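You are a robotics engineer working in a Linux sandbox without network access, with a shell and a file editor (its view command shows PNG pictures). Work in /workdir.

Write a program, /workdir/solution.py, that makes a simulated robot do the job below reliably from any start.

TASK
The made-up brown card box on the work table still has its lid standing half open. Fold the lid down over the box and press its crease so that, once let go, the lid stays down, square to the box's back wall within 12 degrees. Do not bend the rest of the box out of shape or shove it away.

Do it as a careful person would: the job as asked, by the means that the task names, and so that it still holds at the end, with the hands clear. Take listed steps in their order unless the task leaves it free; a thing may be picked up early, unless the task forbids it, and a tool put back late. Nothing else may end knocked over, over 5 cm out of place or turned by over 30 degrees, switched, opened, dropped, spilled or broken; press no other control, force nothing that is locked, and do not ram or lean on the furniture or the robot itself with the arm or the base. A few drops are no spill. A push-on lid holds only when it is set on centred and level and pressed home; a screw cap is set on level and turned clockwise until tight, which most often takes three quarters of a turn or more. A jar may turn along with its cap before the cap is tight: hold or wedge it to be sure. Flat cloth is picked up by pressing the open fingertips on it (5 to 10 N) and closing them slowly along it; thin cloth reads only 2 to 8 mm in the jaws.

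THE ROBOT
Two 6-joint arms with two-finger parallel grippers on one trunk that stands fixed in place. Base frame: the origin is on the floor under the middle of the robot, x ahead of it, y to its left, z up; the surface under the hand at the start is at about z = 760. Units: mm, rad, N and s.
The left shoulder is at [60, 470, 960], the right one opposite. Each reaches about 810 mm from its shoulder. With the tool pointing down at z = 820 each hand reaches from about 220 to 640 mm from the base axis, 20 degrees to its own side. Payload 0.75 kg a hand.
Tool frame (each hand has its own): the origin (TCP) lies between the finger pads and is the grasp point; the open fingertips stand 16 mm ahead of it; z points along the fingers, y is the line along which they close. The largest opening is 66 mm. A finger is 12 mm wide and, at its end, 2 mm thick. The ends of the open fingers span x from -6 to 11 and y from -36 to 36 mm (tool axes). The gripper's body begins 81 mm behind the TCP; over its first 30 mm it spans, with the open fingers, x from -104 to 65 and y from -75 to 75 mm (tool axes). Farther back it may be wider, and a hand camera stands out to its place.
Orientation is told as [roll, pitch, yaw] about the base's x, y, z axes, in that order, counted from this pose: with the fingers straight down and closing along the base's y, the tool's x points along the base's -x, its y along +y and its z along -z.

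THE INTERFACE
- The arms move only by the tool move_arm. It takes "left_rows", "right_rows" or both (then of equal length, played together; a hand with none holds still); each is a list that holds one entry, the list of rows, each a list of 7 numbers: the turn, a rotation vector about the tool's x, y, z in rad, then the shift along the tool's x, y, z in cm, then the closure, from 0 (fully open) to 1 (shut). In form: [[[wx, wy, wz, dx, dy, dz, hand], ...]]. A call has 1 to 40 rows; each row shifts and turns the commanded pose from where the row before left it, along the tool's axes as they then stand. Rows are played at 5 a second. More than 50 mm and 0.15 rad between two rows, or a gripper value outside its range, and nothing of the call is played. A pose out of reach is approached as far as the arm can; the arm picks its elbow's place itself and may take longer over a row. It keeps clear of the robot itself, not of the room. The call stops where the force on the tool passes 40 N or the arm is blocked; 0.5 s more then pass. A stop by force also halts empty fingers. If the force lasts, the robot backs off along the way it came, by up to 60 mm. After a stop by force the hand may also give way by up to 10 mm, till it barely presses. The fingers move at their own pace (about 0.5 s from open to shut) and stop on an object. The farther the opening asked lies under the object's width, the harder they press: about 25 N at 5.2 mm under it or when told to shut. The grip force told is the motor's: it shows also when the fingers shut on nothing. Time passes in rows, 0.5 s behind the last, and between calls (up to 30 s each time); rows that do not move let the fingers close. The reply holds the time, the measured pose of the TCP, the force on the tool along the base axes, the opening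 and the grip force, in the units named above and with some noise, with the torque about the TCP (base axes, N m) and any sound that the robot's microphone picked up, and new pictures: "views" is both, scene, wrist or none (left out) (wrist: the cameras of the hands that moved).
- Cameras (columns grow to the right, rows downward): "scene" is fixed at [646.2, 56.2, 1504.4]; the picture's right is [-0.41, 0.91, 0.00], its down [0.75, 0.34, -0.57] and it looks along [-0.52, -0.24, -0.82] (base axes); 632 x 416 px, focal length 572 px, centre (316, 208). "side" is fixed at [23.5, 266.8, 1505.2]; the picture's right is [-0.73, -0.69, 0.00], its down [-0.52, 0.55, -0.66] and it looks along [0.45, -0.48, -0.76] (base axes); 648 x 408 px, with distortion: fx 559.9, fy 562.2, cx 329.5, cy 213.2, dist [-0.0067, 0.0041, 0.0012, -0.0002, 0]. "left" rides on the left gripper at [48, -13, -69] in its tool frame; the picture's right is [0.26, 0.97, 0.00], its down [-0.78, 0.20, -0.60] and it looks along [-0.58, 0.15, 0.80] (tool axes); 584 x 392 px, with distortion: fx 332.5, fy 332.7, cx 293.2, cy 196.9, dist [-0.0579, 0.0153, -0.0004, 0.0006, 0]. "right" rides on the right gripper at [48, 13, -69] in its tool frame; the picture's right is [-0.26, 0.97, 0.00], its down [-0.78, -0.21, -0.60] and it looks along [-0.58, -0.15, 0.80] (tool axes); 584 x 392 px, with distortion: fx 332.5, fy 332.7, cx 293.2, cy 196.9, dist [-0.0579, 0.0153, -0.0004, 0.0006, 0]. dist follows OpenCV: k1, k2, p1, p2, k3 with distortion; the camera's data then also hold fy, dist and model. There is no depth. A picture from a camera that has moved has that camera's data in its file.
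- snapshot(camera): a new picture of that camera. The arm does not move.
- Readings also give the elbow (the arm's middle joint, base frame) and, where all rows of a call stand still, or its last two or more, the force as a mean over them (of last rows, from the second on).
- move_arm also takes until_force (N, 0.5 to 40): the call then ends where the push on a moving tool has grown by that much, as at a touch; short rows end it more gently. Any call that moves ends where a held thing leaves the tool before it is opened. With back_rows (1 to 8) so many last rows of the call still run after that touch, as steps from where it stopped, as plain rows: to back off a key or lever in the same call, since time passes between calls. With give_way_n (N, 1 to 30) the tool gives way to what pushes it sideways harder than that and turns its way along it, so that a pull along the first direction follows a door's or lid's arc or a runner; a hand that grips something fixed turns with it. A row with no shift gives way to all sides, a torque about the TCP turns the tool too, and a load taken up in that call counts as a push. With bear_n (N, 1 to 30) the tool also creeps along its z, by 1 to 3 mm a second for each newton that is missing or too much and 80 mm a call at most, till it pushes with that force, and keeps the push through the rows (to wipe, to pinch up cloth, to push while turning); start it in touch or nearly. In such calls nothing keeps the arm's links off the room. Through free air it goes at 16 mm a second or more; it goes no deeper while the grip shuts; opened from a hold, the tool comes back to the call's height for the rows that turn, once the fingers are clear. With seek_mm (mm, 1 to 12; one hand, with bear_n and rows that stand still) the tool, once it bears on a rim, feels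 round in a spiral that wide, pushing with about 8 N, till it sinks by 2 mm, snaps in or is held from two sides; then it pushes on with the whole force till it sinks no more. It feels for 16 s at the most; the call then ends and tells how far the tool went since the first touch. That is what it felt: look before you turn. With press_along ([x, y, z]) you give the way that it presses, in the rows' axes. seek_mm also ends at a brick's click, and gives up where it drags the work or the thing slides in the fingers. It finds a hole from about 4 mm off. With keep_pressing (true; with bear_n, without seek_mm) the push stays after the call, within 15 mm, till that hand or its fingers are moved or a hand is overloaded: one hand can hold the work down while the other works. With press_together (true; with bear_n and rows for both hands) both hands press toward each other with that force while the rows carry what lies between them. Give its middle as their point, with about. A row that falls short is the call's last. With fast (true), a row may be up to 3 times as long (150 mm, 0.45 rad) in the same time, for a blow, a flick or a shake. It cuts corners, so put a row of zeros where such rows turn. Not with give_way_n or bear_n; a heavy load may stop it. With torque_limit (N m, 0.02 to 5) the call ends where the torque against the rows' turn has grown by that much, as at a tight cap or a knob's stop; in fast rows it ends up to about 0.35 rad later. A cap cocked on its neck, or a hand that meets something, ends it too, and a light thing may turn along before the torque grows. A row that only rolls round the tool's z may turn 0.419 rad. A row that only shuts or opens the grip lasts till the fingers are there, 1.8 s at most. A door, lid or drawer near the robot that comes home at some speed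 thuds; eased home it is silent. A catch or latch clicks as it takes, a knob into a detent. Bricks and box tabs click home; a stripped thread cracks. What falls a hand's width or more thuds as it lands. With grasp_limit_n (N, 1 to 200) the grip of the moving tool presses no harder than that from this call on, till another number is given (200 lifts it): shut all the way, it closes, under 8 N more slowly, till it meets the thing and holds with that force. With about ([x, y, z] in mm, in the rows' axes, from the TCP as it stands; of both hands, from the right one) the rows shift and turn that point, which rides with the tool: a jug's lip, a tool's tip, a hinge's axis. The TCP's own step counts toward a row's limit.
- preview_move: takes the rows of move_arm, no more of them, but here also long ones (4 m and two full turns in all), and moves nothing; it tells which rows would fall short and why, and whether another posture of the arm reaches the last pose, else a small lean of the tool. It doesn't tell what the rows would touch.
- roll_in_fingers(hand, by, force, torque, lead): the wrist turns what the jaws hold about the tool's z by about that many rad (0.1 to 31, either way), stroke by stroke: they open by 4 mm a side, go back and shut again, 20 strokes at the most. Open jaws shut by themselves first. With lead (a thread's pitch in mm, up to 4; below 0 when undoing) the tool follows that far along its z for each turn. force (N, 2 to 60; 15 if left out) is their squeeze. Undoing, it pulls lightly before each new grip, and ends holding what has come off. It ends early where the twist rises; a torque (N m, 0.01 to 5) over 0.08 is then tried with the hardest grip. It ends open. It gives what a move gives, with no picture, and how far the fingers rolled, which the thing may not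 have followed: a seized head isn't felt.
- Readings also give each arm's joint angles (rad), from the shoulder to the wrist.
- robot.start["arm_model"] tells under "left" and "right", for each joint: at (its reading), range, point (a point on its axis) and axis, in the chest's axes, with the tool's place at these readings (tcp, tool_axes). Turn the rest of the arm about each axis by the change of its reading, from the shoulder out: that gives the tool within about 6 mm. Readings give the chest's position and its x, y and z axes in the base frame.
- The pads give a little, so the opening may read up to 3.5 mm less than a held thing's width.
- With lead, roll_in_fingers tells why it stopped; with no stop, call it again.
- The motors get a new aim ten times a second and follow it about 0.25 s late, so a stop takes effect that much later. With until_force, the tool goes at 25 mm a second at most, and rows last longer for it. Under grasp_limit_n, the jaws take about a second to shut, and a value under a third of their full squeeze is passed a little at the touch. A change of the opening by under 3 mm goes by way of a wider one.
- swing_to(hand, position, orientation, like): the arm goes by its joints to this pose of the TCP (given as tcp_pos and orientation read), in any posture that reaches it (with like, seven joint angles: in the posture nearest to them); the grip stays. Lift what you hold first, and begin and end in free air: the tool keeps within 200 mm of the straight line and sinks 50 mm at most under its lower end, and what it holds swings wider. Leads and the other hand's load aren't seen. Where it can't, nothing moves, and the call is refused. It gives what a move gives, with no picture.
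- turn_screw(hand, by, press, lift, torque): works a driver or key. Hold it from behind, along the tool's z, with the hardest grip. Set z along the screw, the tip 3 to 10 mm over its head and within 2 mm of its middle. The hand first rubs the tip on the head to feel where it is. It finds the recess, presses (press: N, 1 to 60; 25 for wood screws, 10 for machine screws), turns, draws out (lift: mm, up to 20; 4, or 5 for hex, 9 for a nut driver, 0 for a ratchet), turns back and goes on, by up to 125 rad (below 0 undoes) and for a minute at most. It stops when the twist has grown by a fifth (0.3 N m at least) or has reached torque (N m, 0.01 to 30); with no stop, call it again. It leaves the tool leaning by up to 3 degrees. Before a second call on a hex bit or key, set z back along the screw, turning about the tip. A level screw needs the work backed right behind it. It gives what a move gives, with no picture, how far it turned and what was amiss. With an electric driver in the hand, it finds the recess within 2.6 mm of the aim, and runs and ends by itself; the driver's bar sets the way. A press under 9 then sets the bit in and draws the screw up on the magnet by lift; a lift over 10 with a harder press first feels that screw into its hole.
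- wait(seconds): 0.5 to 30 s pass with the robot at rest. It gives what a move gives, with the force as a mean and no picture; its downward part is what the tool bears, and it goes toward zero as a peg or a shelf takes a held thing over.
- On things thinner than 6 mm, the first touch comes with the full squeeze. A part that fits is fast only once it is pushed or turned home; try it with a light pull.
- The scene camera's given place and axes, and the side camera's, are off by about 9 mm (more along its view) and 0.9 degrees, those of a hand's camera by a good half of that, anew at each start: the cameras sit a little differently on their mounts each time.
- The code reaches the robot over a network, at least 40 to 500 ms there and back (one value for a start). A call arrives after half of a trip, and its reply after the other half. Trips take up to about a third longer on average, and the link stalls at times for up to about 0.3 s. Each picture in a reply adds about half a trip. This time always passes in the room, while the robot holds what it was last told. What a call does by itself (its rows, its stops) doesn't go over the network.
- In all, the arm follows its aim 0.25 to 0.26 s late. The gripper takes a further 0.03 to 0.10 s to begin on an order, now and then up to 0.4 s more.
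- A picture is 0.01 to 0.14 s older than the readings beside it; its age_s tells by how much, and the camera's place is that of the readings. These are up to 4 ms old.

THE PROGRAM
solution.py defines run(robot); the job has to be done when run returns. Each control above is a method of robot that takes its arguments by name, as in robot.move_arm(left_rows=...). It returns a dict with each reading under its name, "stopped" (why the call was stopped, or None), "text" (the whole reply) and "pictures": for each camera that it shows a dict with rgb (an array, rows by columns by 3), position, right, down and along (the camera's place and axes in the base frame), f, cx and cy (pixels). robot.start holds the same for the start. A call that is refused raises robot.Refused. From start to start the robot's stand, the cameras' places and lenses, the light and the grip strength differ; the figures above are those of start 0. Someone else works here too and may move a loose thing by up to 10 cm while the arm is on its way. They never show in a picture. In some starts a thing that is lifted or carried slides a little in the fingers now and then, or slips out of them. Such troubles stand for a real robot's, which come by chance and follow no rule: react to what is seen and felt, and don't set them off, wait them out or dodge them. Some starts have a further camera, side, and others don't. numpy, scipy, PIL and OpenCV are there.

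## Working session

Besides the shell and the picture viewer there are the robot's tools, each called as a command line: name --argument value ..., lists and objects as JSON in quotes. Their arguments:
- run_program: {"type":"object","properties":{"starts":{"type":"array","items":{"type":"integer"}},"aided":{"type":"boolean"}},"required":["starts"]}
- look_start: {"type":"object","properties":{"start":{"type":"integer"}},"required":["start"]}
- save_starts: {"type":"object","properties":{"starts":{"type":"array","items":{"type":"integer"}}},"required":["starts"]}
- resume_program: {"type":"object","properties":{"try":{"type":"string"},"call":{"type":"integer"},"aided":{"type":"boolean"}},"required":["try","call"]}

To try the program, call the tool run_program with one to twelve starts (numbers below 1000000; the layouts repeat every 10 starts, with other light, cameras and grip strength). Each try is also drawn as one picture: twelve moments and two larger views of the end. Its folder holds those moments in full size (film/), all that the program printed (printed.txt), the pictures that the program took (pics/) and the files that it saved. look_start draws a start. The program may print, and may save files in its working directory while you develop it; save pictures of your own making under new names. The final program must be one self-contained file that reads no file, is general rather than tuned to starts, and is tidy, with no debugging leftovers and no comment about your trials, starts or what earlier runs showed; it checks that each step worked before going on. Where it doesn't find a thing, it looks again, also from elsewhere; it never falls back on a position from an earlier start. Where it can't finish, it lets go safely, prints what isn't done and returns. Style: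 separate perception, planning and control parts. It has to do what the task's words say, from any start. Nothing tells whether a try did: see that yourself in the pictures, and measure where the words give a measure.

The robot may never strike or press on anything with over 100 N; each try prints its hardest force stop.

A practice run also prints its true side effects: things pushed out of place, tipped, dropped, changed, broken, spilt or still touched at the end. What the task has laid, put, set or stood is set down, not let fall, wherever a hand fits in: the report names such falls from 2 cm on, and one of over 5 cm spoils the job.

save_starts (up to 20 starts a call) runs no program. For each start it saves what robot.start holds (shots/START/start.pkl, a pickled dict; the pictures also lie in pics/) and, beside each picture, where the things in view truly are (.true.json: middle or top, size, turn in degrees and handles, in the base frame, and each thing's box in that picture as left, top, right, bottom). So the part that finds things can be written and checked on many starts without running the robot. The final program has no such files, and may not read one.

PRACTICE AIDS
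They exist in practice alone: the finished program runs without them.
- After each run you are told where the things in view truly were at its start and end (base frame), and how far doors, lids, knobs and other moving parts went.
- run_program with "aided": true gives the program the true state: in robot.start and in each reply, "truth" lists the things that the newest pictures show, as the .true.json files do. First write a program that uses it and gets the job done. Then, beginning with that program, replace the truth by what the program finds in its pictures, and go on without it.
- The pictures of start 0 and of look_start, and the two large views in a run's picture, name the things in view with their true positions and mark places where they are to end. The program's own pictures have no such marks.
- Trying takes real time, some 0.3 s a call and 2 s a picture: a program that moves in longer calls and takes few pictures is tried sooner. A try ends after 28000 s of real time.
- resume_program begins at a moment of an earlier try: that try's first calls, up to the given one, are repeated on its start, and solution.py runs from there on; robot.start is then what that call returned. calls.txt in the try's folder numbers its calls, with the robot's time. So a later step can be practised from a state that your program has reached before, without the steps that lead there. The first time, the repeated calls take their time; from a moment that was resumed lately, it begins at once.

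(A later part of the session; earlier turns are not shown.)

run_program --starts '[1200,2311,3422,4533,5644]' --aided false

```text
start 1200: the program ran to its end; ended at 121 s after 70 calls; force stops 0; side effects: none; picture: runs/014_start1200/film.png
truly, at the start (base frame, mm): kraft box lid middle [349.0, 0.0, 885.0], turned to 39.1 degrees (shut 90.0, open 0.0); kraft box right lip tab middle [302.0, -87.0, 903.0], turned to 90.0 degrees (shut 90.0, open 0.0); kraft box right lid flap middle [338.0, -92.0, 874.0], turned to 77.0 degrees (shut 90.0, open 0.0); kraft box left lip tab middle [302.0, 87.0, 903.0], turned to 90.0 degrees (shut 90.0, open 0.0); kraft box lid lip middle [293.0, 0.0, 917.0], turned to 79.4 degrees (shut 90.0, open 0.0); kraft box left lid flap middle [338.0, 92.0, 874.0], turned to 77.0 degrees (shut 90.0, open 0.0); kraft box right side wall middle [339.0, -86.0, 801.0], turned to 90.0 degrees (shut 90.0, open 0.0); kraft box right front flap middle [324.0, -85.0, 801.0], turned to 90.0 degrees (shut 90.0, open 0.0); kraft box left side wall middle [339.0, 86.0, 801.0], turned to 90.0 degrees (shut 90.0, open 0.0); kraft box front wall middle [283.0, 0.0, 801.0], turned to 91.2 degrees (shut 90.0, open 0.0); kraft box back wall middle [393.0, 0.0, 802.0], turned to 94.9 degrees (shut 90.0, open 0.0); kraft box middle [339.0, 0.0, 760.0], turned -90.0 degrees; top blank left front flap middle [505.0, -338.0, 783.0], turned to -0.0 degrees (shut 90.0, open 0.0); second blank left front flap middle [506.0, -338.0, 782.0], turned to -0.0 degrees (shut 90.0, open 0.0); third blank left front flap middle [507.0, -337.0, 781.0], turned to -0.0 degrees (shut 90.0, open 0.0); fourth blank left front flap middle [506.0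, -337.0, 781.0], turned to -0.0 degrees (shut 90.0, open 0.0)
truly, at the end (base frame, mm): kraft box lid middle [334.0, 3.0, 845.0], turned to 82.4 degrees (shut 90.0, open 0.0); top blank left front flap middle [505.0, -338.0, 783.0], turned to -0.0 degrees (shut 90.0, open 0.0); second blank left front flap middle [506.0, -338.0, 782.0], turned to -0.0 degrees (shut 90.0, open 0.0); third blank left front flap middle [507.0, -337.0, 781.0], turned to -0.0 degrees (shut 90.0, open 0.0); fourth blank left front flap middle [506.0, -337.0, 781.0], turned to -0.0 degrees (shut 90.0, open 0.0); fifth blank left front flap middle [507.0, -337.0, 780.0], turned to -0.0 degrees (shut 90.0, open 0.0); sixth blank left front flap middle [506.0, -336.0, 779.0], turned to -0.0 degrees (shut 90.0, open 0.0); seventh blank left front flap middle [508.0, -335.0, 778.0], turned to -0.0 degrees (shut 90.0, open 0.0); eighth blank left front flap middle [508.0, -335.0, 777.0], turned to -0.0 degrees (shut 90.0, open 0.0); ninth blank left front flap middle [507.0, -335.0, 777.0], turned to -0.0 degrees (shut 90.0, open 0.0); kraft box left lid flap middle [333.0, 96.0, 830.0], turned to 77.0 degrees (shut 90.0, open 0.0); top blank front wall middle [497.0, -464.0, 783.0], turned to -0.1 degrees (shut 90.0, open 0.0); tenth blank left front flap middle [508.0, -334.0, 776.0], turned to -0.0 degrees (shut 90.0, open 0.0); eleventh blank left front flap middle [507.0, -330.0, 775.0], turned to -0.0 degrees (shut 90.0, open 0.0); twelfth blank left front flap middle [507.0, -330.0, 774.0], turned to -0.0 degrees (shut 90.0, open 0.0); thirteenth blank left front flap middle [507.0, -330.0, 774.0], turned to -0.0 degrees (shut 90.0, open 0.0)
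truly, parts that move: kraft box lid turns from 90 (shut) to 0 (open) degrees: 39.1 at the start, 39.1 to 85.5 on the way, 82.4 at the end; kraft box right lip tab turns from 90 (shut) to 0 (open) degrees: 90 at the start, 90 to 90 on the way, 90 at the end; kraft box right lid flap turns from 90 (shut) to 0 (open) degrees: 77 at the start, 77 to 77 on the way, 77 at the end; kraft box left lip tab turns from 90 (shut) to 0 (open) degrees: 90 at the start, 90 to 90 on the way, 90 at the end; kraft box lid lip turns from 90 (shut) to 0 (open) degrees: 79.4 at the start, 79 to 79.4 on the way, 79 at the end; kraft box left lid flap turns from 90 (shut) to 0 (open) degrees: 77 at the start, 77 to 77 on the way, 77 at the end; kraft box right side wall turns from 90 (shut) to 0 (open) degrees: 90 at the start, 90 to 90 on the way, 90 at the end; kraft box right front flap turns from 90 (shut) to 0 (open) degrees: 90 at the start, 90 to 90 on the way, 90 at the end
Done: the crease is pressed at 3 of 3 places, and the lid stays down, 7.5 degrees off square.

start 2311: the program ran to its end; ended at 107 s after 64 calls; force stops 0; side effects: none; picture: runs/014_start2311/film.png
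truly, at the start (base frame, mm): kraft box lid middle [349.0, -100.0, 885.0], turned to 39.1 degrees (shut 90.0, open 0.0); kraft box left lip tab middle [302.0, -13.0, 903.0], turned to 90.0 degrees (shut 90.0, open 0.0); kraft box left lid flap middle [338.0, -8.0, 874.0], turned to 77.0 degrees (shut 90.0, open 0.0); kraft box lid lip middle [293.0, -100.0, 917.0], turned to 79.4 degrees (shut 90.0, open 0.0); kraft box left side wall middle [339.0, -14.0, 801.0], turned to 90.0 degrees (shut 90.0, open 0.0); kraft box left back flap middle [376.0, -17.0, 801.0], turned to 94.0 degrees (shut 90.0, open 0.0); kraft box left front flap middle [324.0, -15.0, 801.0], turned to 90.0 degrees (shut 90.0, open 0.0); kraft box back wall middle [393.0, -100.0, 802.0], turned to 94.9 degrees (shut 90.0, open 0.0); kraft box front wall middle [283.0, -100.0, 801.0], turned to 91.2 degrees (shut 90.0, open 0.0); kraft box right lid flap middle [338.0, -192.0, 874.0], turned to 77.0 degrees (shut 90.0, open 0.0); kraft box middle [339.0, -100.0, 760.0], turned -90.0 degrees; kraft box right side wall middle [339.0, -186.0, 801.0], turned to 90.0 degrees (shut 90.0, open 0.0); kraft box right front flap middle [324.0, -185.0, 801.0], turned to 90.0 degrees (shut 90.0, open 0.0); top blank left front flap middle [505.0, -438.0, 783.0], turned to -0.0 degrees (shut 90.0, open 0.0); second blank left front flap middle [506.0, -438.0, 782.0], turned to -0.0 degrees (shut 90.0, open 0.0); third blank left front flap middle [507.0, -437.0, 781.0], turned to -0.0 degrees (shut 90.0, open 0.0)
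truly, at the end (base frame, mm): kraft box lid middle [334.0, -96.0, 845.0], turned to 82.7 degrees (shut 90.0, open 0.0); kraft box right lid flap middle [334.0, -188.0, 829.0], turned to 77.0 degrees (shut 90.0, open 0.0); kraft box right lip tab middle [288.0, -183.0, 825.0], turned to 90.0 degrees (shut 90.0, open 0.0); kraft box right side wall middle [344.0, -182.0, 801.0], turned to 90.0 degrees (shut 90.0, open 0.0); kraft box lid lip middle [272.0, -96.0, 829.0], turned to 79.0 degrees (shut 90.0, open 0.0); top blank left front flap middle [505.0, -438.0, 783.0], turned to -0.0 degrees (shut 90.0, open 0.0); third blank left front flap middle [507.0, -437.0, 781.0], turned to -0.0 degrees (shut 90.0, open 0.0); fourth blank left front flap middle [506.0, -437.0, 781.0], turned to -0.0 degrees (shut 90.0, open 0.0); fifth blank left front flap middle [507.0, -437.0, 780.0], turned to -0.0 degrees (shut 90.0, open 0.0); sixth blank left front flap middle [506.0, -436.0, 779.0], turned to -0.0 degrees (shut 90.0, open 0.0); seventh blank left front flap middle [507.0, -435.0, 778.0], turned to -0.0 degrees (shut 90.0, open 0.0); eleventh blank left front flap middle [507.0, -430.0, 775.0], turned to -0.0 degrees (shut 90.0, open 0.0); ninth blank left front flap middle [507.0, -435.0, 777.0], turned to -0.0 degrees (shut 90.0, open 0.0); twelfth blank left front flap middle [507.0, -430.0, 774.0], turned to -0.0 degrees (shut 90.0, open 0.0); thirteenth blank left front flap middle [507.0, -430.0, 774.0], turned to -0.0 degrees (shut 90.0, open 0.0); fourteenth blank left front flap middle [507.0, -429.0, 773.0], turned to -0.0 degrees (shut 90.0, open 0.0)
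truly, parts that move: kraft box lid turns from 90 (shut) to 0 (open) degrees: 39.1 at the start, 39.1 to 85.6 on the way, 82.7 at the end; kraft box left lip tab turns from 90 (shut) to 0 (open) degrees: 90 at the start, 90 to 90 on the way, 90 at the end; kraft box left lid flap turns from 90 (shut) to 0 (open) degrees: 77 at the start, 77 to 77 on the way, 77 at the end; kraft box lid lip turns from 90 (shut) to 0 (open) degrees: 79.4 at the start, 79 to 79.4 on the way, 79 at the end; kraft box left side wall turns from 90 (shut) to 0 (open) degrees: 90 at the start, 90 to 90 on the way, 90 at the end; kraft box left back flap turns from 90 (shut) to 0 (open) degrees: 94 at the start, 94 to 94 on the way, 94 at the end; kraft box left front flap turns from 90 (shut) to 0 (open) degrees: 90 at the start, 90 to 90 on the way, 90 at the end; kraft box back wall turns from 90 (shut) to 0 (open) degrees: 94.9 at the start, 94.9 to 95.8 on the way, 95.7 at the end
Done: the crease is pressed at 3 of 3 places, and the lid stays down, 7.1 degrees off square.

start 3422: the program ran to its end; ended at 108 s after 60 calls; force stops 0; side effects: none; picture: runs/014_start3422/film.png
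truly, at the start (base frame, mm): kraft box lid middle [349.0, -50.0, 885.0], turned to 39.1 degrees (shut 90.0, open 0.0); kraft box right lip tab middle [302.0, -137.0, 903.0], turned to 90.0 degrees (shut 90.0, open 0.0); kraft box left lid flap middle [338.0, 42.0, 874.0], turned to 77.0 degrees (shut 90.0, open 0.0); kraft box right lid flap middle [338.0, -142.0, 874.0], turned to 77.0 degrees (shut 90.0, open 0.0); kraft box lid lip middle [293.0, -50.0, 917.0], turned to 79.4 degrees (shut 90.0, open 0.0); kraft box left side wall middle [339.0, 36.0, 801.0], turned to 90.0 degrees (shut 90.0, open 0.0); kraft box left front flap middle [325.0, 35.0, 801.0], turned to 90.0 degrees (shut 90.0, open 0.0); kraft box left back flap middle [376.0, 33.0, 801.0], turned to 94.0 degrees (shut 90.0, open 0.0); kraft box right front flap middle [324.0, -135.0, 801.0], turned to 90.0 degrees (shut 90.0, open 0.0); kraft box right side wall middle [339.0, -136.0, 801.0], turned to 90.0 degrees (shut 90.0, open 0.0); kraft box right back flap middle [376.0, -134.0, 801.0], turned to 94.0 degrees (shut 90.0, open 0.0); kraft box front wall middle [283.0, -50.0, 801.0], turned to 91.2 degrees (shut 90.0, open 0.0); kraft box back wall middle [393.0, -50.0, 802.0], turned to 94.9 degrees (shut 90.0, open 0.0); kraft box middle [339.0, -50.0, 760.0], turned -90.0 degrees; top blank left front flap middle [505.0, -388.0, 783.0], turned to -0.0 degrees (shut 90.0, open 0.0); twenty-ninth blank left front flap middle [497.0, -367.0, 761.0], turned to 0.0 degrees (shut 90.0, open 0.0)
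truly, at the end (base frame, mm): kraft box lid middle [332.0, -49.0, 845.0], turned to 82.5 degrees (shut 90.0, open 0.0); kraft box right lid flap middle [332.0, -141.0, 829.0], turned to 77.0 degrees (shut 90.0, open 0.0); kraft box right lip tab middle [286.0, -136.0, 825.0], turned to 90.0 degrees (shut 90.0, open 0.0); top blank left front flap middle [505.0, -388.0, 783.0], turned to -0.0 degrees (shut 90.0, open 0.0); kraft box right front flap middle [328.0, -133.0, 801.0], turned to 90.0 degrees (shut 90.0, open 0.0); third blank left front flap middle [507.0, -387.0, 781.0], turned to -0.0 degrees (shut 90.0, open 0.0); fourth blank left front flap middle [506.0, -387.0, 781.0], turned to -0.0 degrees (shut 90.0, open 0.0); kraft box right side wall middle [342.0, -135.0, 801.0], turned to 90.0 degrees (shut 90.0, open 0.0); sixth blank left front flap middle [506.0, -386.0, 779.0], turned to -0.0 degrees (shut 90.0, open 0.0); seventh blank left front flap middle [508.0, -385.0, 778.0], turned to -0.0 degrees (shut 90.0, open 0.0); ninth blank left front flap middle [507.0, -385.0, 777.0], turned to -0.0 degrees (shut 90.0, open 0.0); eleventh blank left front flap middle [507.0, -380.0, 775.0], turned to -0.0 degrees (shut 90.0, open 0.0); thirteenth blank left front flap middle [507.0, -380.0, 774.0], turned to -0.0 degrees (shut 90.0, open 0.0); fourteenth blank left front flap middle [507.0, -379.0, 773.0], turned to -0.0 degrees (shut 90.0, open 0.0); fifteenth blank left front flap middle [508.0, -378.0, 772.0], turned to -0.0 degrees (shut 90.0, open 0.0); sixteenth blank left front flap middle [507.0, -378.0, 771.0], turned to -0.0 degrees (shut 90.0, open 0.0)
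truly, parts that move: kraft box lid turns from 90 (shut) to 0 (open) degrees: 39.1 at the start, 39.1 to 85.3 on the way, 82.5 at the end; kraft box right lip tab turns from 90 (shut) to 0 (open) degrees: 90 at the start, 90 to 90 on the way, 90 at the end; kraft box left lid flap turns from 90 (shut) to 0 (open) degrees: 77 at the start, 77 to 77 on the way, 77 at the end; kraft box right lid flap turns from 90 (shut) to 0 (open) degrees: 77 at the start, 77 to 77 on the way, 77 at the end; kraft box lid lip turns from 90 (shut) to 0 (open) degrees: 79.4 at the start, 79 to 79.4 on the way, 79 at the end; kraft box left side wall turns from 90 (shut) to 0 (open) degrees: 90 at the start, 90 to 90 on the way, 90 at the end; kraft box left front flap turns from 90 (shut) to 0 (open) degrees: 90 at the start, 90 to 90 on the way, 90 at the end; kraft box left back flap turns from 90 (shut) to 0 (open) degrees: 94 at the start, 94 to 94 on the way, 94 at the end
Done: the crease is pressed at 3 of 3 places, and the lid stays down, 7.1 degrees off square.

start 4533: the program ran to its end; ended at 117 s after 68 calls; force stops 0; side effects: none; picture: runs/014_start4533/film.png
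truly, at the start (base frame, mm): kraft box lid middle [349.0, 0.0, 885.0], turned to 39.1 degrees (shut 90.0, open 0.0); kraft box left lip tab middle [302.0, 87.0, 903.0], turned to 90.0 degrees (shut 90.0, open 0.0); kraft box right lip tab middle [302.0, -87.0, 903.0], turned to 90.0 degrees (shut 90.0, open 0.0); kraft box right lid flap middle [338.0, -92.0, 874.0], turned to 77.0 degrees (shut 90.0, open 0.0); kraft box left lid flap middle [338.0, 92.0, 874.0], turned to 77.0 degrees (shut 90.0, open 0.0); kraft box lid lip middle [293.0, 0.0, 917.0], turned to 79.4 degrees (shut 90.0, open 0.0); kraft box right side wall middle [339.0, -86.0, 801.0], turned to 90.0 degrees (shut 90.0, open 0.0); kraft box left side wall middle [339.0, 86.0, 801.0], turned to 90.0 degrees (shut 90.0, open 0.0); kraft box left front flap middle [325.0, 85.0, 801.0], turned to 90.0 degrees (shut 90.0, open 0.0); kraft box right front flap middle [324.0, -85.0, 801.0], turned to 90.0 degrees (shut 90.0, open 0.0); kraft box right back flap middle [376.0, -84.0, 801.0], turned to 94.0 degrees (shut 90.0, open 0.0); kraft box left back flap middle [376.0, 83.0, 801.0], turned to 94.0 degrees (shut 90.0, open 0.0); kraft box front wall middle [283.0, 0.0, 801.0], turned to 91.2 degrees (shut 90.0, open 0.0); kraft box back wall middle [393.0, 0.0, 802.0], turned to 94.9 degrees (shut 90.0, open 0.0); kraft box middle [339.0, 0.0, 760.0], turned -90.0 degrees; twenty-ninth blank left front flap middle [497.0, -317.0, 761.0], turned to 0.0 degrees (shut 90.0, open 0.0)
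truly, at the end (base frame, mm): kraft box lid middle [334.0, 3.0, 844.0], turned to 83.4 degrees (shut 90.0, open 0.0); top blank left front flap middle [505.0, -338.0, 783.0], turned to -0.0 degrees (shut 90.0, open 0.0); third blank left front flap middle [507.0, -337.0, 781.0], turned to -0.0 degrees (shut 90.0, open 0.0); fourth blank left front flap middle [506.0, -337.0, 781.0], turned to -0.0 degrees (shut 90.0, open 0.0); fifth blank left front flap middle [507.0, -337.0, 780.0], turned to -0.0 degrees (shut 90.0, open 0.0); sixth blank left front flap middle [506.0, -336.0, 779.0], turned to -0.0 degrees (shut 90.0, open 0.0); seventh blank left front flap middle [508.0, -335.0, 778.0], turned to -0.0 degrees (shut 90.0, open 0.0); ninth blank left front flap middle [507.0, -335.0, 777.0], turned to -0.0 degrees (shut 90.0, open 0.0); eleventh blank left front flap middle [507.0, -330.0, 775.0], turned to -0.0 degrees (shut 90.0, open 0.0); twelfth blank left front flap middle [507.0, -330.0, 774.0], turned to -0.0 degrees (shut 90.0, open 0.0); thirteenth blank left front flap middle [507.0, -330.0, 774.0], turned to -0.0 degrees (shut 90.0, open 0.0); kraft box right lid flap middle [334.0, -89.0, 829.0], turned to 77.0 degrees (shut 90.0, open 0.0); kraft box left lid flap middle [333.0, 95.0, 829.0], turned to 77.0 degrees (shut 90.0, open 0.0); fourteenth blank left front flap middle [507.0, -329.0, 773.0], turned to -0.0 degrees (shut 90.0, open 0.0); fifteenth blank left front flap middle [508.0, -328.0, 772.0], turned to -0.0 degrees (shut 90.0, open 0.0); sixteenth blank left front flap middle [507.0, -328.0, 771.0], turned to -0.0 degrees (shut 90.0, open 0.0)
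truly, parts that move: kraft box lid turns from 90 (shut) to 0 (open) degrees: 39.1 at the start, 39.1 to 86.2 on the way, 83.4 at the end; kraft box left lip tab turns from 90 (shut) to 0 (open) degrees: 90 at the start, 90 to 90 on the way, 90 at the end; kraft box right lip tab turns from 90 (shut) to 0 (open) degrees: 90 at the start, 90 to 90 on the way, 90 at the end; kraft box right lid flap turns from 90 (shut) to 0 (open) degrees: 77 at the start, 77 to 77 on the way, 77 at the end; kraft box left lid flap turns from 90 (shut) to 0 (open) degrees: 77 at the start, 77 to 77 on the way, 77 at the end; kraft box lid lip turns from 90 (shut) to 0 (open) degrees: 79.4 at the start, 79 to 79.4 on the way, 79 at the end; kraft box right side wall turns from 90 (shut) to 0 (open) degrees: 90 at the start, 90 to 90 on the way, 90 at the end; kraft box left side wall turns from 90 (shut) to 0 (open) degrees: 90 at the start, 90 to 90 on the way, 90 at the end
Done: the crease is pressed at 3 of 3 places, and the lid stays down, 6.2 degrees off square.

start 5644: the program ran to its end; ended at 126 s after 66 calls; force stops 0; side effects: none; picture: runs/014_start5644/film.png
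truly, at the start (base frame, mm): kraft box lid middle [349.0, -100.0, 885.0], turned to 39.1 degrees (shut 90.0, open 0.0); kraft box left lip tab middle [302.0, -13.0, 903.0], turned to 90.0 degrees (shut 90.0, open 0.0); kraft box lid lip middle [293.0, -100.0, 917.0], turned to 79.4 degrees (shut 90.0, open 0.0); kraft box left lid flap middle [338.0, -8.0, 874.0], turned to 77.0 degrees (shut 90.0, open 0.0); kraft box right lip tab middle [302.0, -187.0, 903.0], turned to 90.0 degrees (shut 90.0, open 0.0); kraft box right lid flap middle [338.0, -192.0, 874.0], turned to 77.0 degrees (shut 90.0, open 0.0); kraft box left front flap middle [325.0, -15.0, 801.0], turned to 90.0 degrees (shut 90.0, open 0.0); kraft box left side wall middle [339.0, -14.0, 801.0], turned to 90.0 degrees (shut 90.0, open 0.0); kraft box left back flap middle [376.0, -16.0, 801.0], turned to 94.0 degrees (shut 90.0, open 0.0); kraft box right side wall middle [339.0, -186.0, 801.0], turned to 90.0 degrees (shut 90.0, open 0.0); kraft box right front flap middle [325.0, -185.0, 801.0], turned to 90.0 degrees (shut 90.0, open 0.0); kraft box front wall middle [283.0, -100.0, 801.0], turned to 91.2 degrees (shut 90.0, open 0.0); kraft box back wall middle [393.0, -100.0, 802.0], turned to 94.9 degrees (shut 90.0, open 0.0); kraft box middle [339.0, -100.0, 760.0], turned -90.0 degrees; top blank left front flap middle [506.0, -438.0, 783.0], turned to -0.0 degrees (shut 90.0, open 0.0); second blank left front flap middle [506.0, -438.0, 782.0], turned to -0.0 degrees (shut 90.0, open 0.0)
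truly, at the end (base frame, mm): kraft box lid middle [335.0, -95.0, 845.0], turned to 82.6 degrees (shut 90.0, open 0.0); kraft box right lid flap middle [334.0, -187.0, 829.0], turned to 77.0 degrees (shut 90.0, open 0.0); kraft box right lip tab middle [288.0, -182.0, 825.0], turned to 90.0 degrees (shut 90.0, open 0.0); kraft box right front flap middle [330.0, -180.0, 801.0], turned to 90.0 degrees (shut 90.0, open 0.0); kraft box right side wall middle [344.0, -181.0, 801.0], turned to 90.0 degrees (shut 90.0, open 0.0); kraft box lid lip middle [273.0, -95.0, 829.0], turned to 79.0 degrees (shut 90.0, open 0.0); top blank left front flap middle [506.0, -438.0, 783.0], turned to -0.0 degrees (shut 90.0, open 0.0); third blank left front flap middle [507.0, -437.0, 781.0], turned to -0.0 degrees (shut 90.0, open 0.0); fourth blank left front flap middle [506.0, -437.0, 781.0], turned to -0.0 degrees (shut 90.0, open 0.0); sixth blank left front flap middle [506.0, -436.0, 779.0], turned to -0.0 degrees (shut 90.0, open 0.0); seventh blank left front flap middle [508.0, -435.0, 778.0], turned to -0.0 degrees (shut 90.0, open 0.0); eleventh blank left front flap middle [507.0, -430.0, 775.0], turned to -0.0 degrees (shut 90.0, open 0.0); ninth blank left front flap middle [507.0, -434.0, 777.0], turned to -0.0 degrees (shut 90.0, open 0.0); twelfth blank left front flap middle [507.0, -430.0, 774.0], turned to -0.0 degrees (shut 90.0, open 0.0); thirteenth blank left front flap middle [507.0, -430.0, 774.0], turned to -0.0 degrees (shut 90.0, open 0.0); fourteenth blank left front flap middle [507.0, -429.0, 773.0], turned to -0.0 degrees (shut 90.0, open 0.0)
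truly, parts that move: kraft box lid turns from 90 (shut) to 0 (open) degrees: 39.1 at the start, 39.1 to 85.5 on the way, 82.6 at the end; kraft box left lip tab turns from 90 (shut) to 0 (open) degrees: 90 at the start, 90 to 90 on the way, 90 at the end; kraft box lid lip turns from 90 (shut) to 0 (open) degrees: 79.4 at the start, 79 to 79.4 on the way, 79 at the end; kraft box left lid flap turns from 90 (shut) to 0 (open) degrees: 77 at the start, 77 to 77 on the way, 77 at the end; kraft box right lip tab turns from 90 (shut) to 0 (open) degrees: 90 at the start, 90 to 90 on the way, 90 at the end; kraft box right lid flap turns from 90 (shut) to 0 (open) degrees: 77 at the start, 77 to 77 on the way, 77 at the end; kraft box left front flap turns from 90 (shut) to 0 (open) degrees: 90 at the start, 90 to 90 on the way, 90 at the end; kraft box left side wall turns from 90 (shut) to 0 (open) degrees: 90 at the start, 90 to 90 on the way, 90 at the end
Done: the crease is pressed at 3 of 3 places, and the lid stays down, 7.0 degrees off square.
```

run_program --starts '[6755,7866,8977,90088,123459]' --aided false

```text
start 6755: the program ran to its end; ended at 116 s after 67 calls; force stops 0; side effects: none; picture: runs/015_start6755/film.png
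truly, at the start (base frame, mm): kraft box lid middle [349.0, -50.0, 885.0], turned to 39.1 degrees (shut 90.0, open 0.0); kraft box right lip tab middle [302.0, -137.0, 903.0], turned to 90.0 degrees (shut 90.0, open 0.0); kraft box right lid flap middle [338.0, -142.0, 874.0], turned to 77.0 degrees (shut 90.0, open 0.0); kraft box left lip tab middle [302.0, 37.0, 903.0], turned to 90.0 degrees (shut 90.0, open 0.0); kraft box left lid flap middle [338.0, 42.0, 874.0], turned to 77.0 degrees (shut 90.0, open 0.0); kraft box lid lip middle [293.0, -50.0, 917.0], turned to 79.4 degrees (shut 90.0, open 0.0); kraft box right back flap middle [376.0, -134.0, 801.0], turned to 94.0 degrees (shut 90.0, open 0.0); kraft box right side wall middle [339.0, -136.0, 801.0], turned to 90.0 degrees (shut 90.0, open 0.0); kraft box right front flap middle [324.0, -135.0, 801.0], turned to 90.0 degrees (shut 90.0, open 0.0); kraft box left side wall middle [339.0, 36.0, 801.0], turned to 90.0 degrees (shut 90.0, open 0.0); kraft box left front flap middle [325.0, 35.0, 801.0], turned to 90.0 degrees (shut 90.0, open 0.0); kraft box back wall middle [393.0, -50.0, 802.0], turned to 94.9 degrees (shut 90.0, open 0.0); kraft box left back flap middle [376.0, 33.0, 801.0], turned to 94.0 degrees (shut 90.0, open 0.0); kraft box front wall middle [283.0, -50.0, 801.0], turned to 91.2 degrees (shut 90.0, open 0.0); kraft box middle [339.0, -50.0, 760.0], turned -90.0 degrees; top blank left front flap middle [505.0, -388.0, 783.0], turned to -0.0 degrees (shut 90.0, open 0.0)
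truly, at the end (base frame, mm): kraft box lid middle [334.0, -46.0, 845.0], turned to 82.4 degrees (shut 90.0, open 0.0); kraft box right lid flap middle [334.0, -139.0, 830.0], turned to 77.0 degrees (shut 90.0, open 0.0); kraft box right lip tab middle [287.0, -134.0, 826.0], turned to 90.0 degrees (shut 90.0, open 0.0); kraft box right front flap middle [329.0, -131.0, 801.0], turned to 90.0 degrees (shut 90.0, open 0.0); kraft box right side wall middle [344.0, -132.0, 801.0], turned to 90.0 degrees (shut 90.0, open 0.0); top blank left front flap middle [505.0, -388.0, 783.0], turned to -0.0 degrees (shut 90.0, open 0.0); third blank left front flap middle [507.0, -387.0, 781.0], turned to -0.0 degrees (shut 90.0, open 0.0); fourth blank left front flap middle [506.0, -387.0, 781.0], turned to -0.0 degrees (shut 90.0, open 0.0); sixth blank left front flap middle [506.0, -386.0, 779.0], turned to -0.0 degrees (shut 90.0, open 0.0); seventh blank left front flap middle [508.0, -385.0, 778.0], turned to -0.0 degrees (shut 90.0, open 0.0); ninth blank left front flap middle [507.0, -385.0, 777.0], turned to -0.0 degrees (shut 90.0, open 0.0); eleventh blank left front flap middle [507.0, -380.0, 775.0], turned to -0.0 degrees (shut 90.0, open 0.0); thirteenth blank left front flap middle [507.0, -380.0, 774.0], turned to -0.0 degrees (shut 90.0, open 0.0); kraft box right back flap middle [380.0, -130.0, 800.0], turned to 94.0 degrees (shut 90.0, open 0.0); fourteenth blank left front flap middle [507.0, -379.0, 773.0], turned to -0.0 degrees (shut 90.0, open 0.0); fifteenth blank left front flap middle [508.0, -378.0, 772.0], turned to -0.0 degrees (shut 90.0, open 0.0)
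truly, parts that move: kraft box lid turns from 90 (shut) to 0 (open) degrees: 39.1 at the start, 39.1 to 85.4 on the way, 82.4 at the end; kraft box right lip tab turns from 90 (shut) to 0 (open) degrees: 90 at the start, 90 to 90 on the way, 90 at the end; kraft box right lid flap turns from 90 (shut) to 0 (open) degrees: 77 at the start, 77 to 77 on the way, 77 at the end; kraft box left lip tab turns from 90 (shut) to 0 (open) degrees: 90 at the start, 90 to 90 on the way, 90 at the end; kraft box left lid flap turns from 90 (shut) to 0 (open) degrees: 77 at the start, 77 to 77 on the way, 77 at the end; kraft box lid lip turns from 90 (shut) to 0 (open) degrees: 79.4 at the start, 79 to 79.4 on the way, 79 at the end; kraft box right back flap turns from 90 (shut) to 0 (open) degrees: 94 at the start, 94 to 94 on the way, 94 at the end; kraft box right side wall turns from 90 (shut) to 0 (open) degrees: 90 at the start, 90 to 90 on the way, 90 at the end
Done: the crease is pressed at 3 of 3 places, and the lid stays down, 7.4 degrees off square.

start 7866: the program ran to its end; ended at 115 s after 61 calls; force stops 0; side effects: none; picture: runs/015_start7866/film.png
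truly, at the start (base frame, mm): kraft box lid middle [349.0, 0.0, 885.0], turned to 39.1 degrees (shut 90.0, open 0.0); kraft box left lip tab middle [302.0, 87.0, 903.0], turned to 90.0 degrees (shut 90.0, open 0.0); kraft box right lip tab middle [302.0, -87.0, 903.0], turned to 90.0 degrees (shut 90.0, open 0.0); kraft box left lid flap middle [338.0, 92.0, 874.0], turned to 77.0 degrees (shut 90.0, open 0.0); kraft box lid lip middle [293.0, 0.0, 917.0], turned to 79.4 degrees (shut 90.0, open 0.0); kraft box right lid flap middle [338.0, -92.0, 874.0], turned to 77.0 degrees (shut 90.0, open 0.0); kraft box left front flap middle [325.0, 85.0, 801.0], turned to 90.0 degrees (shut 90.0, open 0.0); kraft box left side wall middle [339.0, 86.0, 801.0], turned to 90.0 degrees (shut 90.0, open 0.0); kraft box left back flap middle [376.0, 84.0, 801.0], turned to 94.0 degrees (shut 90.0, open 0.0); kraft box right front flap middle [325.0, -85.0, 801.0], turned to 90.0 degrees (shut 90.0, open 0.0); kraft box right side wall middle [339.0, -86.0, 801.0], turned to 90.0 degrees (shut 90.0, open 0.0); kraft box front wall middle [283.0, 0.0, 801.0], turned to 91.2 degrees (shut 90.0, open 0.0); kraft box right back flap middle [376.0, -84.0, 801.0], turned to 94.0 degrees (shut 90.0, open 0.0); kraft box back wall middle [393.0, 0.0, 802.0], turned to 94.9 degrees (shut 90.0, open 0.0); kraft box middle [339.0, 0.0, 760.0], turned -90.0 degrees; twenty-ninth blank left front flap middle [498.0, -317.0, 761.0], turned to 0.0 degrees (shut 90.0, open 0.0)
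truly, at the end (base frame, mm): kraft box lid middle [334.0, 4.0, 845.0], turned to 82.8 degrees (shut 90.0, open 0.0); top blank left front flap middle [506.0, -338.0, 783.0], turned to -0.0 degrees (shut 90.0, open 0.0); third blank left front flap middle [507.0, -337.0, 781.0], turned to -0.0 degrees (shut 90.0, open 0.0); fourth blank left front flap middle [506.0, -337.0, 781.0], turned to -0.0 degrees (shut 90.0, open 0.0); sixth blank left front flap middle [506.0, -336.0, 779.0], turned to -0.0 degrees (shut 90.0, open 0.0); seventh blank left front flap middle [508.0, -335.0, 778.0], turned to -0.0 degrees (shut 90.0, open 0.0); ninth blank left front flap middle [507.0, -334.0, 777.0], turned to -0.0 degrees (shut 90.0, open 0.0); kraft box left lid flap middle [333.0, 96.0, 829.0], turned to 77.0 degrees (shut 90.0, open 0.0); eleventh blank left front flap middle [507.0, -330.0, 775.0], turned to -0.0 degrees (shut 90.0, open 0.0); thirteenth blank left front flap middle [507.0, -330.0, 774.0], turned to -0.0 degrees (shut 90.0, open 0.0); top blank front wall middle [497.0, -464.0, 783.0], turned to -0.1 degrees (shut 90.0, open 0.0); fourteenth blank left front flap middle [507.0, -329.0, 773.0], turned to -0.0 degrees (shut 90.0, open 0.0); fifteenth blank left front flap middle [508.0, -328.0, 772.0], turned to -0.0 degrees (shut 90.0, open 0.0); fourth blank front wall middle [498.0, -463.0, 781.0], turned to -0.1 degrees (shut 90.0, open 0.0); sixteenth blank left front flap middle [507.0, -327.0, 771.0], turned to -0.0 degrees (shut 90.0, open 0.0); seventeenth blank left front flap middle [508.0, -327.0, 770.0], turned to -0.0 degrees (shut 90.0, open 0.0)
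truly, parts that move: kraft box lid turns from 90 (shut) to 0 (open) degrees: 39.1 at the start, 39.1 to 85.7 on the way, 82.8 at the end; kraft box left lip tab turns from 90 (shut) to 0 (open) degrees: 90 at the start, 90 to 90 on the way, 90 at the end; kraft box right lip tab turns from 90 (shut) to 0 (open) degrees: 90 at the start, 90 to 90 on the way, 90 at the end; kraft box left lid flap turns from 90 (shut) to 0 (open) degrees: 77 at the start, 77 to 77 on the way, 77 at the end; kraft box lid lip turns from 90 (shut) to 0 (open) degrees: 79.4 at the start, 79 to 79.4 on the way, 79 at the end; kraft box right lid flap turns from 90 (shut) to 0 (open) degrees: 77 at the start, 77 to 77 on the way, 77 at the end; kraft box left front flap turns from 90 (shut) to 0 (open) degrees: 90 at the start, 90 to 90 on the way, 90 at the end; kraft box left side wall turns from 90 (shut) to 0 (open) degrees: 90 at the start, 90 to 90 on the way, 90 at the end
Done: the crease is pressed at 3 of 3 places, and the lid stays down, 6.8 degrees off square.

start 8977: the program ran to its end; ended at 111 s after 68 calls; force stops 0; side effects: none; picture: runs/015_start8977/film.png
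truly, at the start (base frame, mm): kraft box lid middle [349.0, -100.0, 885.0], turned to 39.1 degrees (shut 90.0, open 0.0); kraft box left lip tab middle [302.0, -13.0, 903.0], turned to 90.0 degrees (shut 90.0, open 0.0); kraft box left lid flap middle [338.0, -8.0, 874.0], turned to 77.0 degrees (shut 90.0, open 0.0); kraft box right lid flap middle [338.0, -192.0, 874.0], turned to 77.0 degrees (shut 90.0, open 0.0); kraft box lid lip middle [293.0, -100.0, 917.0], turned to 79.4 degrees (shut 90.0, open 0.0); kraft box left side wall middle [339.0, -14.0, 801.0], turned to 90.0 degrees (shut 90.0, open 0.0); kraft box right side wall middle [339.0, -186.0, 801.0], turned to 90.0 degrees (shut 90.0, open 0.0); kraft box right back flap middle [376.0, -184.0, 801.0], turned to 94.0 degrees (shut 90.0, open 0.0); kraft box back wall middle [393.0, -100.0, 802.0], turned to 94.9 degrees (shut 90.0, open 0.0); top blank left front flap middle [505.0, -438.0, 783.0], turned to -0.0 degrees (shut 90.0, open 0.0); second blank left front flap middle [506.0, -438.0, 782.0], turned to -0.0 degrees (shut 90.0, open 0.0); third blank left front flap middle [507.0, -437.0, 781.0], turned to -0.0 degrees (shut 90.0, open 0.0); fourth blank left front flap middle [506.0, -437.0, 781.0], turned to -0.0 degrees (shut 90.0, open 0.0); fifth blank left front flap middle [507.0, -437.0, 780.0], turned to -0.0 degrees (shut 90.0, open 0.0); eleventh blank left front flap middle [507.0, -430.0, 775.0], turned to -0.0 degrees (shut 90.0, open 0.0); sixth blank left front flap middle [506.0, -436.0, 779.0], turned to -0.0 degrees (shut 90.0, open 0.0)
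truly, at the end (base frame, mm): kraft box lid middle [335.0, -95.0, 845.0], turned to 82.6 degrees (shut 90.0, open 0.0); kraft box right lid flap middle [335.0, -188.0, 829.0], turned to 77.0 degrees (shut 90.0, open 0.0); kraft box right side wall middle [345.0, -181.0, 801.0], turned to 90.0 degrees (shut 90.0, open 0.0); kraft box right back flap middle [381.0, -178.0, 800.0], turned to 94.0 degrees (shut 90.0, open 0.0); top blank left front flap middle [505.0, -438.0, 783.0], turned to -0.0 degrees (shut 90.0, open 0.0); second blank left front flap middle [506.0, -438.0, 782.0], turned to -0.0 degrees (shut 90.0, open 0.0); kraft box lid lip middle [273.0, -96.0, 829.0], turned to 79.0 degrees (shut 90.0, open 0.0); third blank left front flap middle [507.0, -437.0, 781.0], turned to -0.0 degrees (shut 90.0, open 0.0); fourth blank left front flap middle [506.0, -437.0, 781.0], turned to -0.0 degrees (shut 90.0, open 0.0); fifth blank left front flap middle [507.0, -437.0, 780.0], turned to -0.0 degrees (shut 90.0, open 0.0); sixth blank left front flap middle [506.0, -436.0, 779.0], turned to -0.0 degrees (shut 90.0, open 0.0); seventh blank left front flap middle [507.0, -435.0, 778.0], turned to -0.0 degrees (shut 90.0, open 0.0); eighth blank left front flap middle [508.0, -435.0, 777.0], turned to -0.0 degrees (shut 90.0, open 0.0); eleventh blank left front flap middle [507.0, -430.0, 775.0], turned to -0.0 degrees (shut 90.0, open 0.0); ninth blank left front flap middle [507.0, -435.0, 777.0], turned to -0.0 degrees (shut 90.0, open 0.0); twelfth blank left front flap middle [507.0, -430.0, 774.0], turned to -0.0 degrees (shut 90.0, open 0.0)
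truly, parts that move: kraft box lid turns from 90 (shut) to 0 (open) degrees: 39.1 at the start, 39.1 to 85.5 on the way, 82.6 at the end; kraft box left lip tab turns from 90 (shut) to 0 (open) degrees: 90 at the start, 90 to 90 on the way, 90 at the end; kraft box left lid flap turns from 90 (shut) to 0 (open) degrees: 77 at the start, 77 to 77 on the way, 77 at the end; kraft box right lid flap turns from 90 (shut) to 0 (open) degrees: 77 at the start, 77 to 77 on the way, 77 at the end; kraft box lid lip turns from 90 (shut) to 0 (open) degrees: 79.4 at the start, 79 to 79.4 on the way, 79 at the end; kraft box left side wall turns from 90 (shut) to 0 (open) degrees: 90 at the start, 90 to 90 on the way, 90 at the end; kraft box right side wall turns from 90 (shut) to 0 (open) degrees: 90 at the start, 90 to 90 on the way, 90 at the end; kraft box right back flap turns from 90 (shut) to 0 (open) degrees: 94 at the start, 94 to 94 on the way, 94 at the end
Done: the crease is pressed at 3 of 3 places, and the lid stays down, 7.2 degrees off square.

start 90088: the program ran to its end; ended at 109 s after 68 calls; force stops 0; side effects: none; picture: runs/015_start90088/film.png
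truly, at the start (base frame, mm): kraft box lid middle [349.0, -50.0, 885.0], turned to 39.1 degrees (shut 90.0, open 0.0); kraft box right lip tab middle [302.0, -137.0, 903.0], turned to 90.0 degrees (shut 90.0, open 0.0); kraft box right lid flap middle [338.0, -142.0, 874.0], turned to 77.0 degrees (shut 90.0, open 0.0); kraft box left lip tab middle [302.0, 37.0, 903.0], turned to 90.0 degrees (shut 90.0, open 0.0); kraft box left lid flap middle [338.0, 42.0, 874.0], turned to 77.0 degrees (shut 90.0, open 0.0); kraft box lid lip middle [293.0, -50.0, 917.0], turned to 79.4 degrees (shut 90.0, open 0.0); kraft box right side wall middle [339.0, -136.0, 801.0], turned to 90.0 degrees (shut 90.0, open 0.0); kraft box right front flap middle [324.0, -135.0, 801.0], turned to 90.0 degrees (shut 90.0, open 0.0); kraft box back wall middle [393.0, -50.0, 802.0], turned to 94.9 degrees (shut 90.0, open 0.0); kraft box left front flap middle [325.0, 35.0, 801.0], turned to 90.0 degrees (shut 90.0, open 0.0); kraft box front wall middle [283.0, -50.0, 801.0], turned to 91.2 degrees (shut 90.0, open 0.0); kraft box left side wall middle [339.0, 36.0, 801.0], turned to 90.0 degrees (shut 90.0, open 0.0); kraft box left back flap middle [376.0, 33.0, 801.0], turned to 94.0 degrees (shut 90.0, open 0.0); kraft box middle [339.0, -50.0, 760.0], turned -90.0 degrees; top blank left front flap middle [505.0, -388.0, 783.0], turned to -0.0 degrees (shut 90.0, open 0.0); second blank left front flap middle [506.0, -388.0, 782.0], turned to -0.0 degrees (shut 90.0, open 0.0)
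truly, at the end (base frame, mm): kraft box lid middle [334.0, -47.0, 845.0], turned to 82.6 degrees (shut 90.0, open 0.0); kraft box right lid flap middle [334.0, -139.0, 829.0], turned to 77.0 degrees (shut 90.0, open 0.0); kraft box right lip tab middle [288.0, -134.0, 825.0], turned to 90.0 degrees (shut 90.0, open 0.0); top blank left front flap middle [505.0, -388.0, 783.0], turned to -0.0 degrees (shut 90.0, open 0.0); kraft box right front flap middle [329.0, -131.0, 801.0], turned to 90.0 degrees (shut 90.0, open 0.0); third blank left front flap middle [507.0, -387.0, 781.0], turned to -0.0 degrees (shut 90.0, open 0.0); fourth blank left front flap middle [506.0, -387.0, 781.0], turned to -0.0 degrees (shut 90.0, open 0.0); kraft box right side wall middle [344.0, -133.0, 801.0], turned to 90.0 degrees (shut 90.0, open 0.0); sixth blank left front flap middle [506.0, -386.0, 779.0], turned to -0.0 degrees (shut 90.0, open 0.0); seventh blank left front flap middle [508.0, -385.0, 778.0], turned to -0.0 degrees (shut 90.0, open 0.0); ninth blank left front flap middle [507.0, -385.0, 777.0], turned to -0.0 degrees (shut 90.0, open 0.0); eleventh blank left front flap middle [507.0, -380.0, 775.0], turned to -0.0 degrees (shut 90.0, open 0.0); twelfth blank left front flap middle [507.0, -380.0, 774.0], turned to -0.0 degrees (shut 90.0, open 0.0); thirteenth blank left front flap middle [507.0, -380.0, 774.0], turned to -0.0 degrees (shut 90.0, open 0.0); fourteenth blank left front flap middle [507.0, -379.0, 773.0], turned to -0.0 degrees (shut 90.0, open 0.0); fifteenth blank left front flap middle [508.0, -378.0, 772.0], turned to -0.0 degrees (shut 90.0, open 0.0)
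truly, parts that move: kraft box lid turns from 90 (shut) to 0 (open) degrees: 39.1 at the start, 39.1 to 85.4 on the way, 82.6 at the end; kraft box right lip tab turns from 90 (shut) to 0 (open) degrees: 90 at the start, 90 to 90 on the way, 90 at the end; kraft box right lid flap turns from 90 (shut) to 0 (open) degrees: 77 at the start, 77 to 77 on the way, 77 at the end; kraft box left lip tab turns from 90 (shut) to 0 (open) degrees: 90 at the start, 90 to 90 on the way, 90 at the end; kraft box left lid flap turns from 90 (shut) to 0 (open) degrees: 77 at the start, 77 to 77 on the way, 77 at the end; kraft box lid lip turns from 90 (shut) to 0 (open) degrees: 79.4 at the start, 79 to 79.4 on the way, 79 at the end; kraft box right side wall turns from 90 (shut) to 0 (open) degrees: 90 at the start, 90 to 90 on the way, 90 at the end; kraft box right front flap turns from 90 (shut) to 0 (open) degrees: 90 at the start, 90 to 90 on the way, 90 at the end
Done: the crease is pressed at 3 of 3 places, and the lid stays down, 7.1 degrees off square.

start 123459: the program ran to its end; ended at 117 s after 68 calls; force stops 0; side effects: none; picture: runs/015_start123459/film.png
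truly, at the start (base frame, mm): kraft box lid middle [349.0, 0.0, 885.0], turned to 39.1 degrees (shut 90.0, open 0.0); kraft box right lip tab middle [302.0, -87.0, 903.0], turned to 90.0 degrees (shut 90.0, open 0.0); kraft box right lid flap middle [338.0, -92.0, 874.0], turned to 77.0 degrees (shut 90.0, open 0.0); kraft box lid lip middle [293.0, 0.0, 917.0], turned to 79.4 degrees (shut 90.0, open 0.0); kraft box left lip tab middle [302.0, 87.0, 903.0], turned to 90.0 degrees (shut 90.0, open 0.0); kraft box left lid flap middle [338.0, 92.0, 874.0], turned to 77.0 degrees (shut 90.0, open 0.0); kraft box right side wall middle [339.0, -86.0, 801.0], turned to 90.0 degrees (shut 90.0, open 0.0); kraft box right back flap middle [376.0, -84.0, 801.0], turned to 94.0 degrees (shut 90.0, open 0.0); kraft box back wall middle [393.0, 0.0, 802.0], turned to 94.9 degrees (shut 90.0, open 0.0); kraft box front wall middle [283.0, 0.0, 801.0], turned to 91.2 degrees (shut 90.0, open 0.0); kraft box middle [339.0, 0.0, 760.0], turned -90.0 degrees; kraft box left front flap middle [325.0, 85.0, 801.0], turned to 90.0 degrees (shut 90.0, open 0.0); kraft box left side wall middle [339.0, 86.0, 801.0], turned to 90.0 degrees (shut 90.0, open 0.0); kraft box left back flap middle [376.0, 84.0, 801.0], turned to 94.0 degrees (shut 90.0, open 0.0); twenty-ninth blank left front flap middle [498.0, -317.0, 761.0], turned to 0.0 degrees (shut 90.0, open 0.0); bottom blank left front flap middle [497.0, -316.0, 760.0], turned to 0.0 degrees (shut 90.0, open 0.0)
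truly, at the end (base frame, mm): kraft box lid middle [334.0, 5.0, 845.0], turned to 82.7 degrees (shut 90.0, open 0.0); top blank left front flap middle [506.0, -338.0, 783.0], turned to -0.0 degrees (shut 90.0, open 0.0); second blank left front flap middle [506.0, -338.0, 782.0], turned to -0.0 degrees (shut 90.0, open 0.0); third blank left front flap middle [507.0, -337.0, 781.0], turned to -0.0 degrees (shut 90.0, open 0.0); fourth blank left front flap middle [506.0, -337.0, 781.0], turned to -0.0 degrees (shut 90.0, open 0.0); fifth blank left front flap middle [507.0, -336.0, 780.0], turned to -0.0 degrees (shut 90.0, open 0.0); sixth blank left front flap middle [506.0, -336.0, 779.0], turned to -0.0 degrees (shut 90.0, open 0.0); seventh blank left front flap middle [508.0, -335.0, 778.0], turned to -0.0 degrees (shut 90.0, open 0.0); eighth blank left front flap middle [508.0, -335.0, 777.0], turned to -0.0 degrees (shut 90.0, open 0.0); ninth blank left front flap middle [507.0, -334.0, 777.0], turned to -0.0 degrees (shut 90.0, open 0.0); top blank front wall middle [497.0, -464.0, 783.0], turned to -0.1 degrees (shut 90.0, open 0.0); tenth blank left front flap middle [508.0, -334.0, 776.0], turned to -0.0 degrees (shut 90.0, open 0.0); eleventh blank left front flap middle [507.0, -330.0, 775.0], turned to -0.0 degrees (shut 90.0, open 0.0); twelfth blank left front flap middle [507.0, -330.0, 774.0], turned to -0.0 degrees (shut 90.0, open 0.0); thirteenth blank left front flap middle [507.0, -330.0, 774.0], turned to -0.0 degrees (shut 90.0, open 0.0); fourth blank front wall middle [498.0, -463.0, 781.0], turned to -0.1 degrees (shut 90.0, open 0.0)
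truly, parts that move: kraft box lid turns from 90 (shut) to 0 (open) degrees: 39.1 at the start, 39.1 to 85.6 on the way, 82.7 at the end; kraft box right lip tab turns from 90 (shut) to 0 (open) degrees: 90 at the start, 90 to 90 on the way, 90 at the end; kraft box right lid flap turns from 90 (shut) to 0 (open) degrees: 77 at the start, 77 to 77 on the way, 77 at the end; kraft box lid lip turns from 90 (shut) to 0 (open) degrees: 79.4 at the start, 79 to 79.4 on the way, 79 at the end; kraft box left lip tab turns from 90 (shut) to 0 (open) degrees: 90 at the start, 90 to 90 on the way, 90 at the end; kraft box left lid flap turns from 90 (shut) to 0 (open) degrees: 77 at the start, 77 to 77 on the way, 77 at the end; kraft box right side wall turns from 90 (shut) to 0 (open) degrees: 90 at the start, 90 to 90 on the way, 90 at the end; kraft box right back flap turns from 90 (shut) to 0 (open) degrees: 94 at the start, 94 to 94 on the way, 94 at the end
Done: the crease is pressed at 3 of 3 places, and the lid stays down, 7.2 degrees off square.
```

View /workdir/runs/014_start5644/film.png

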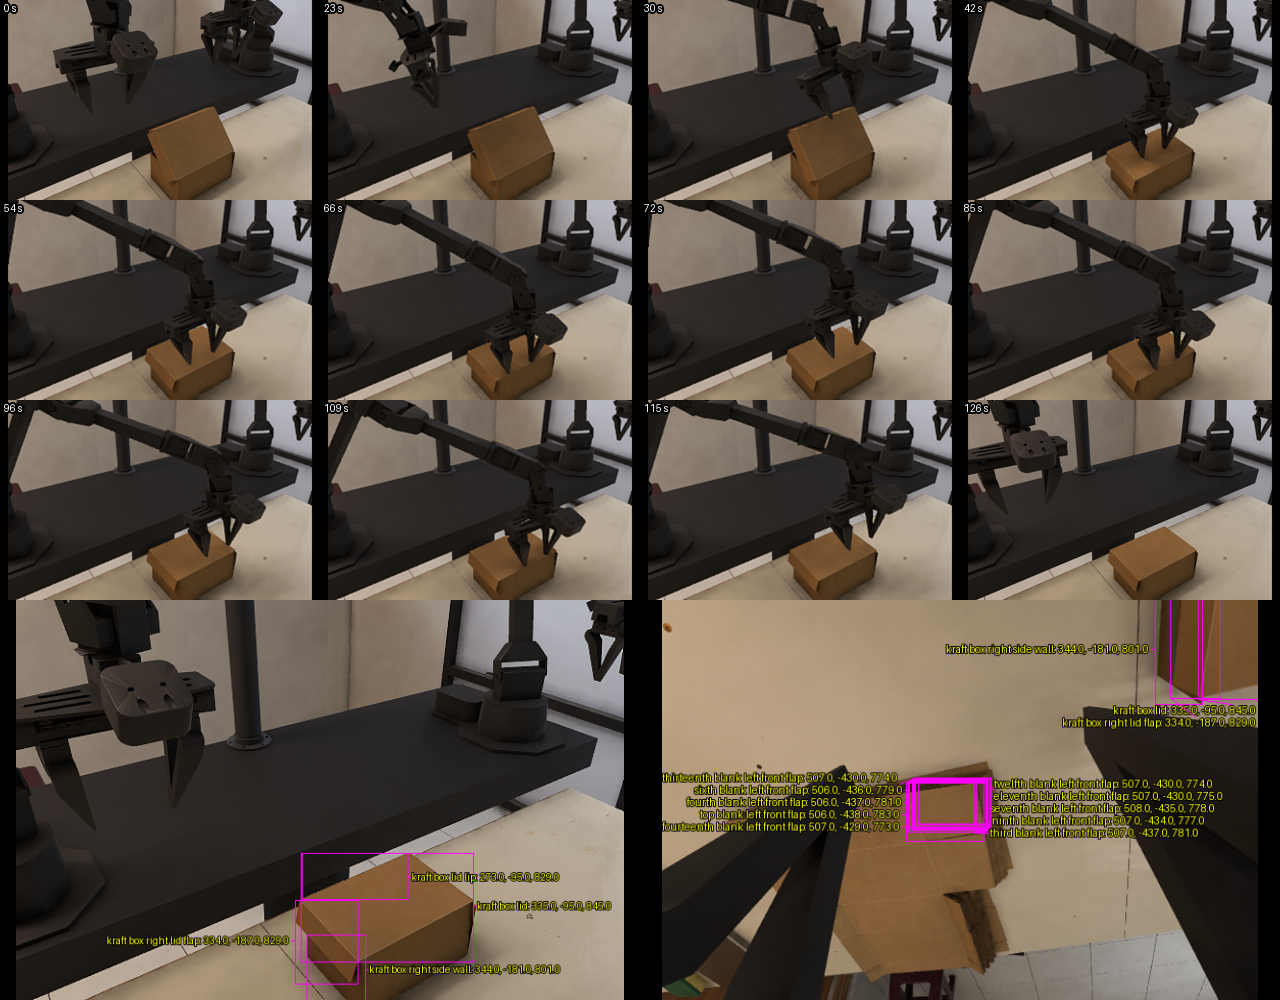

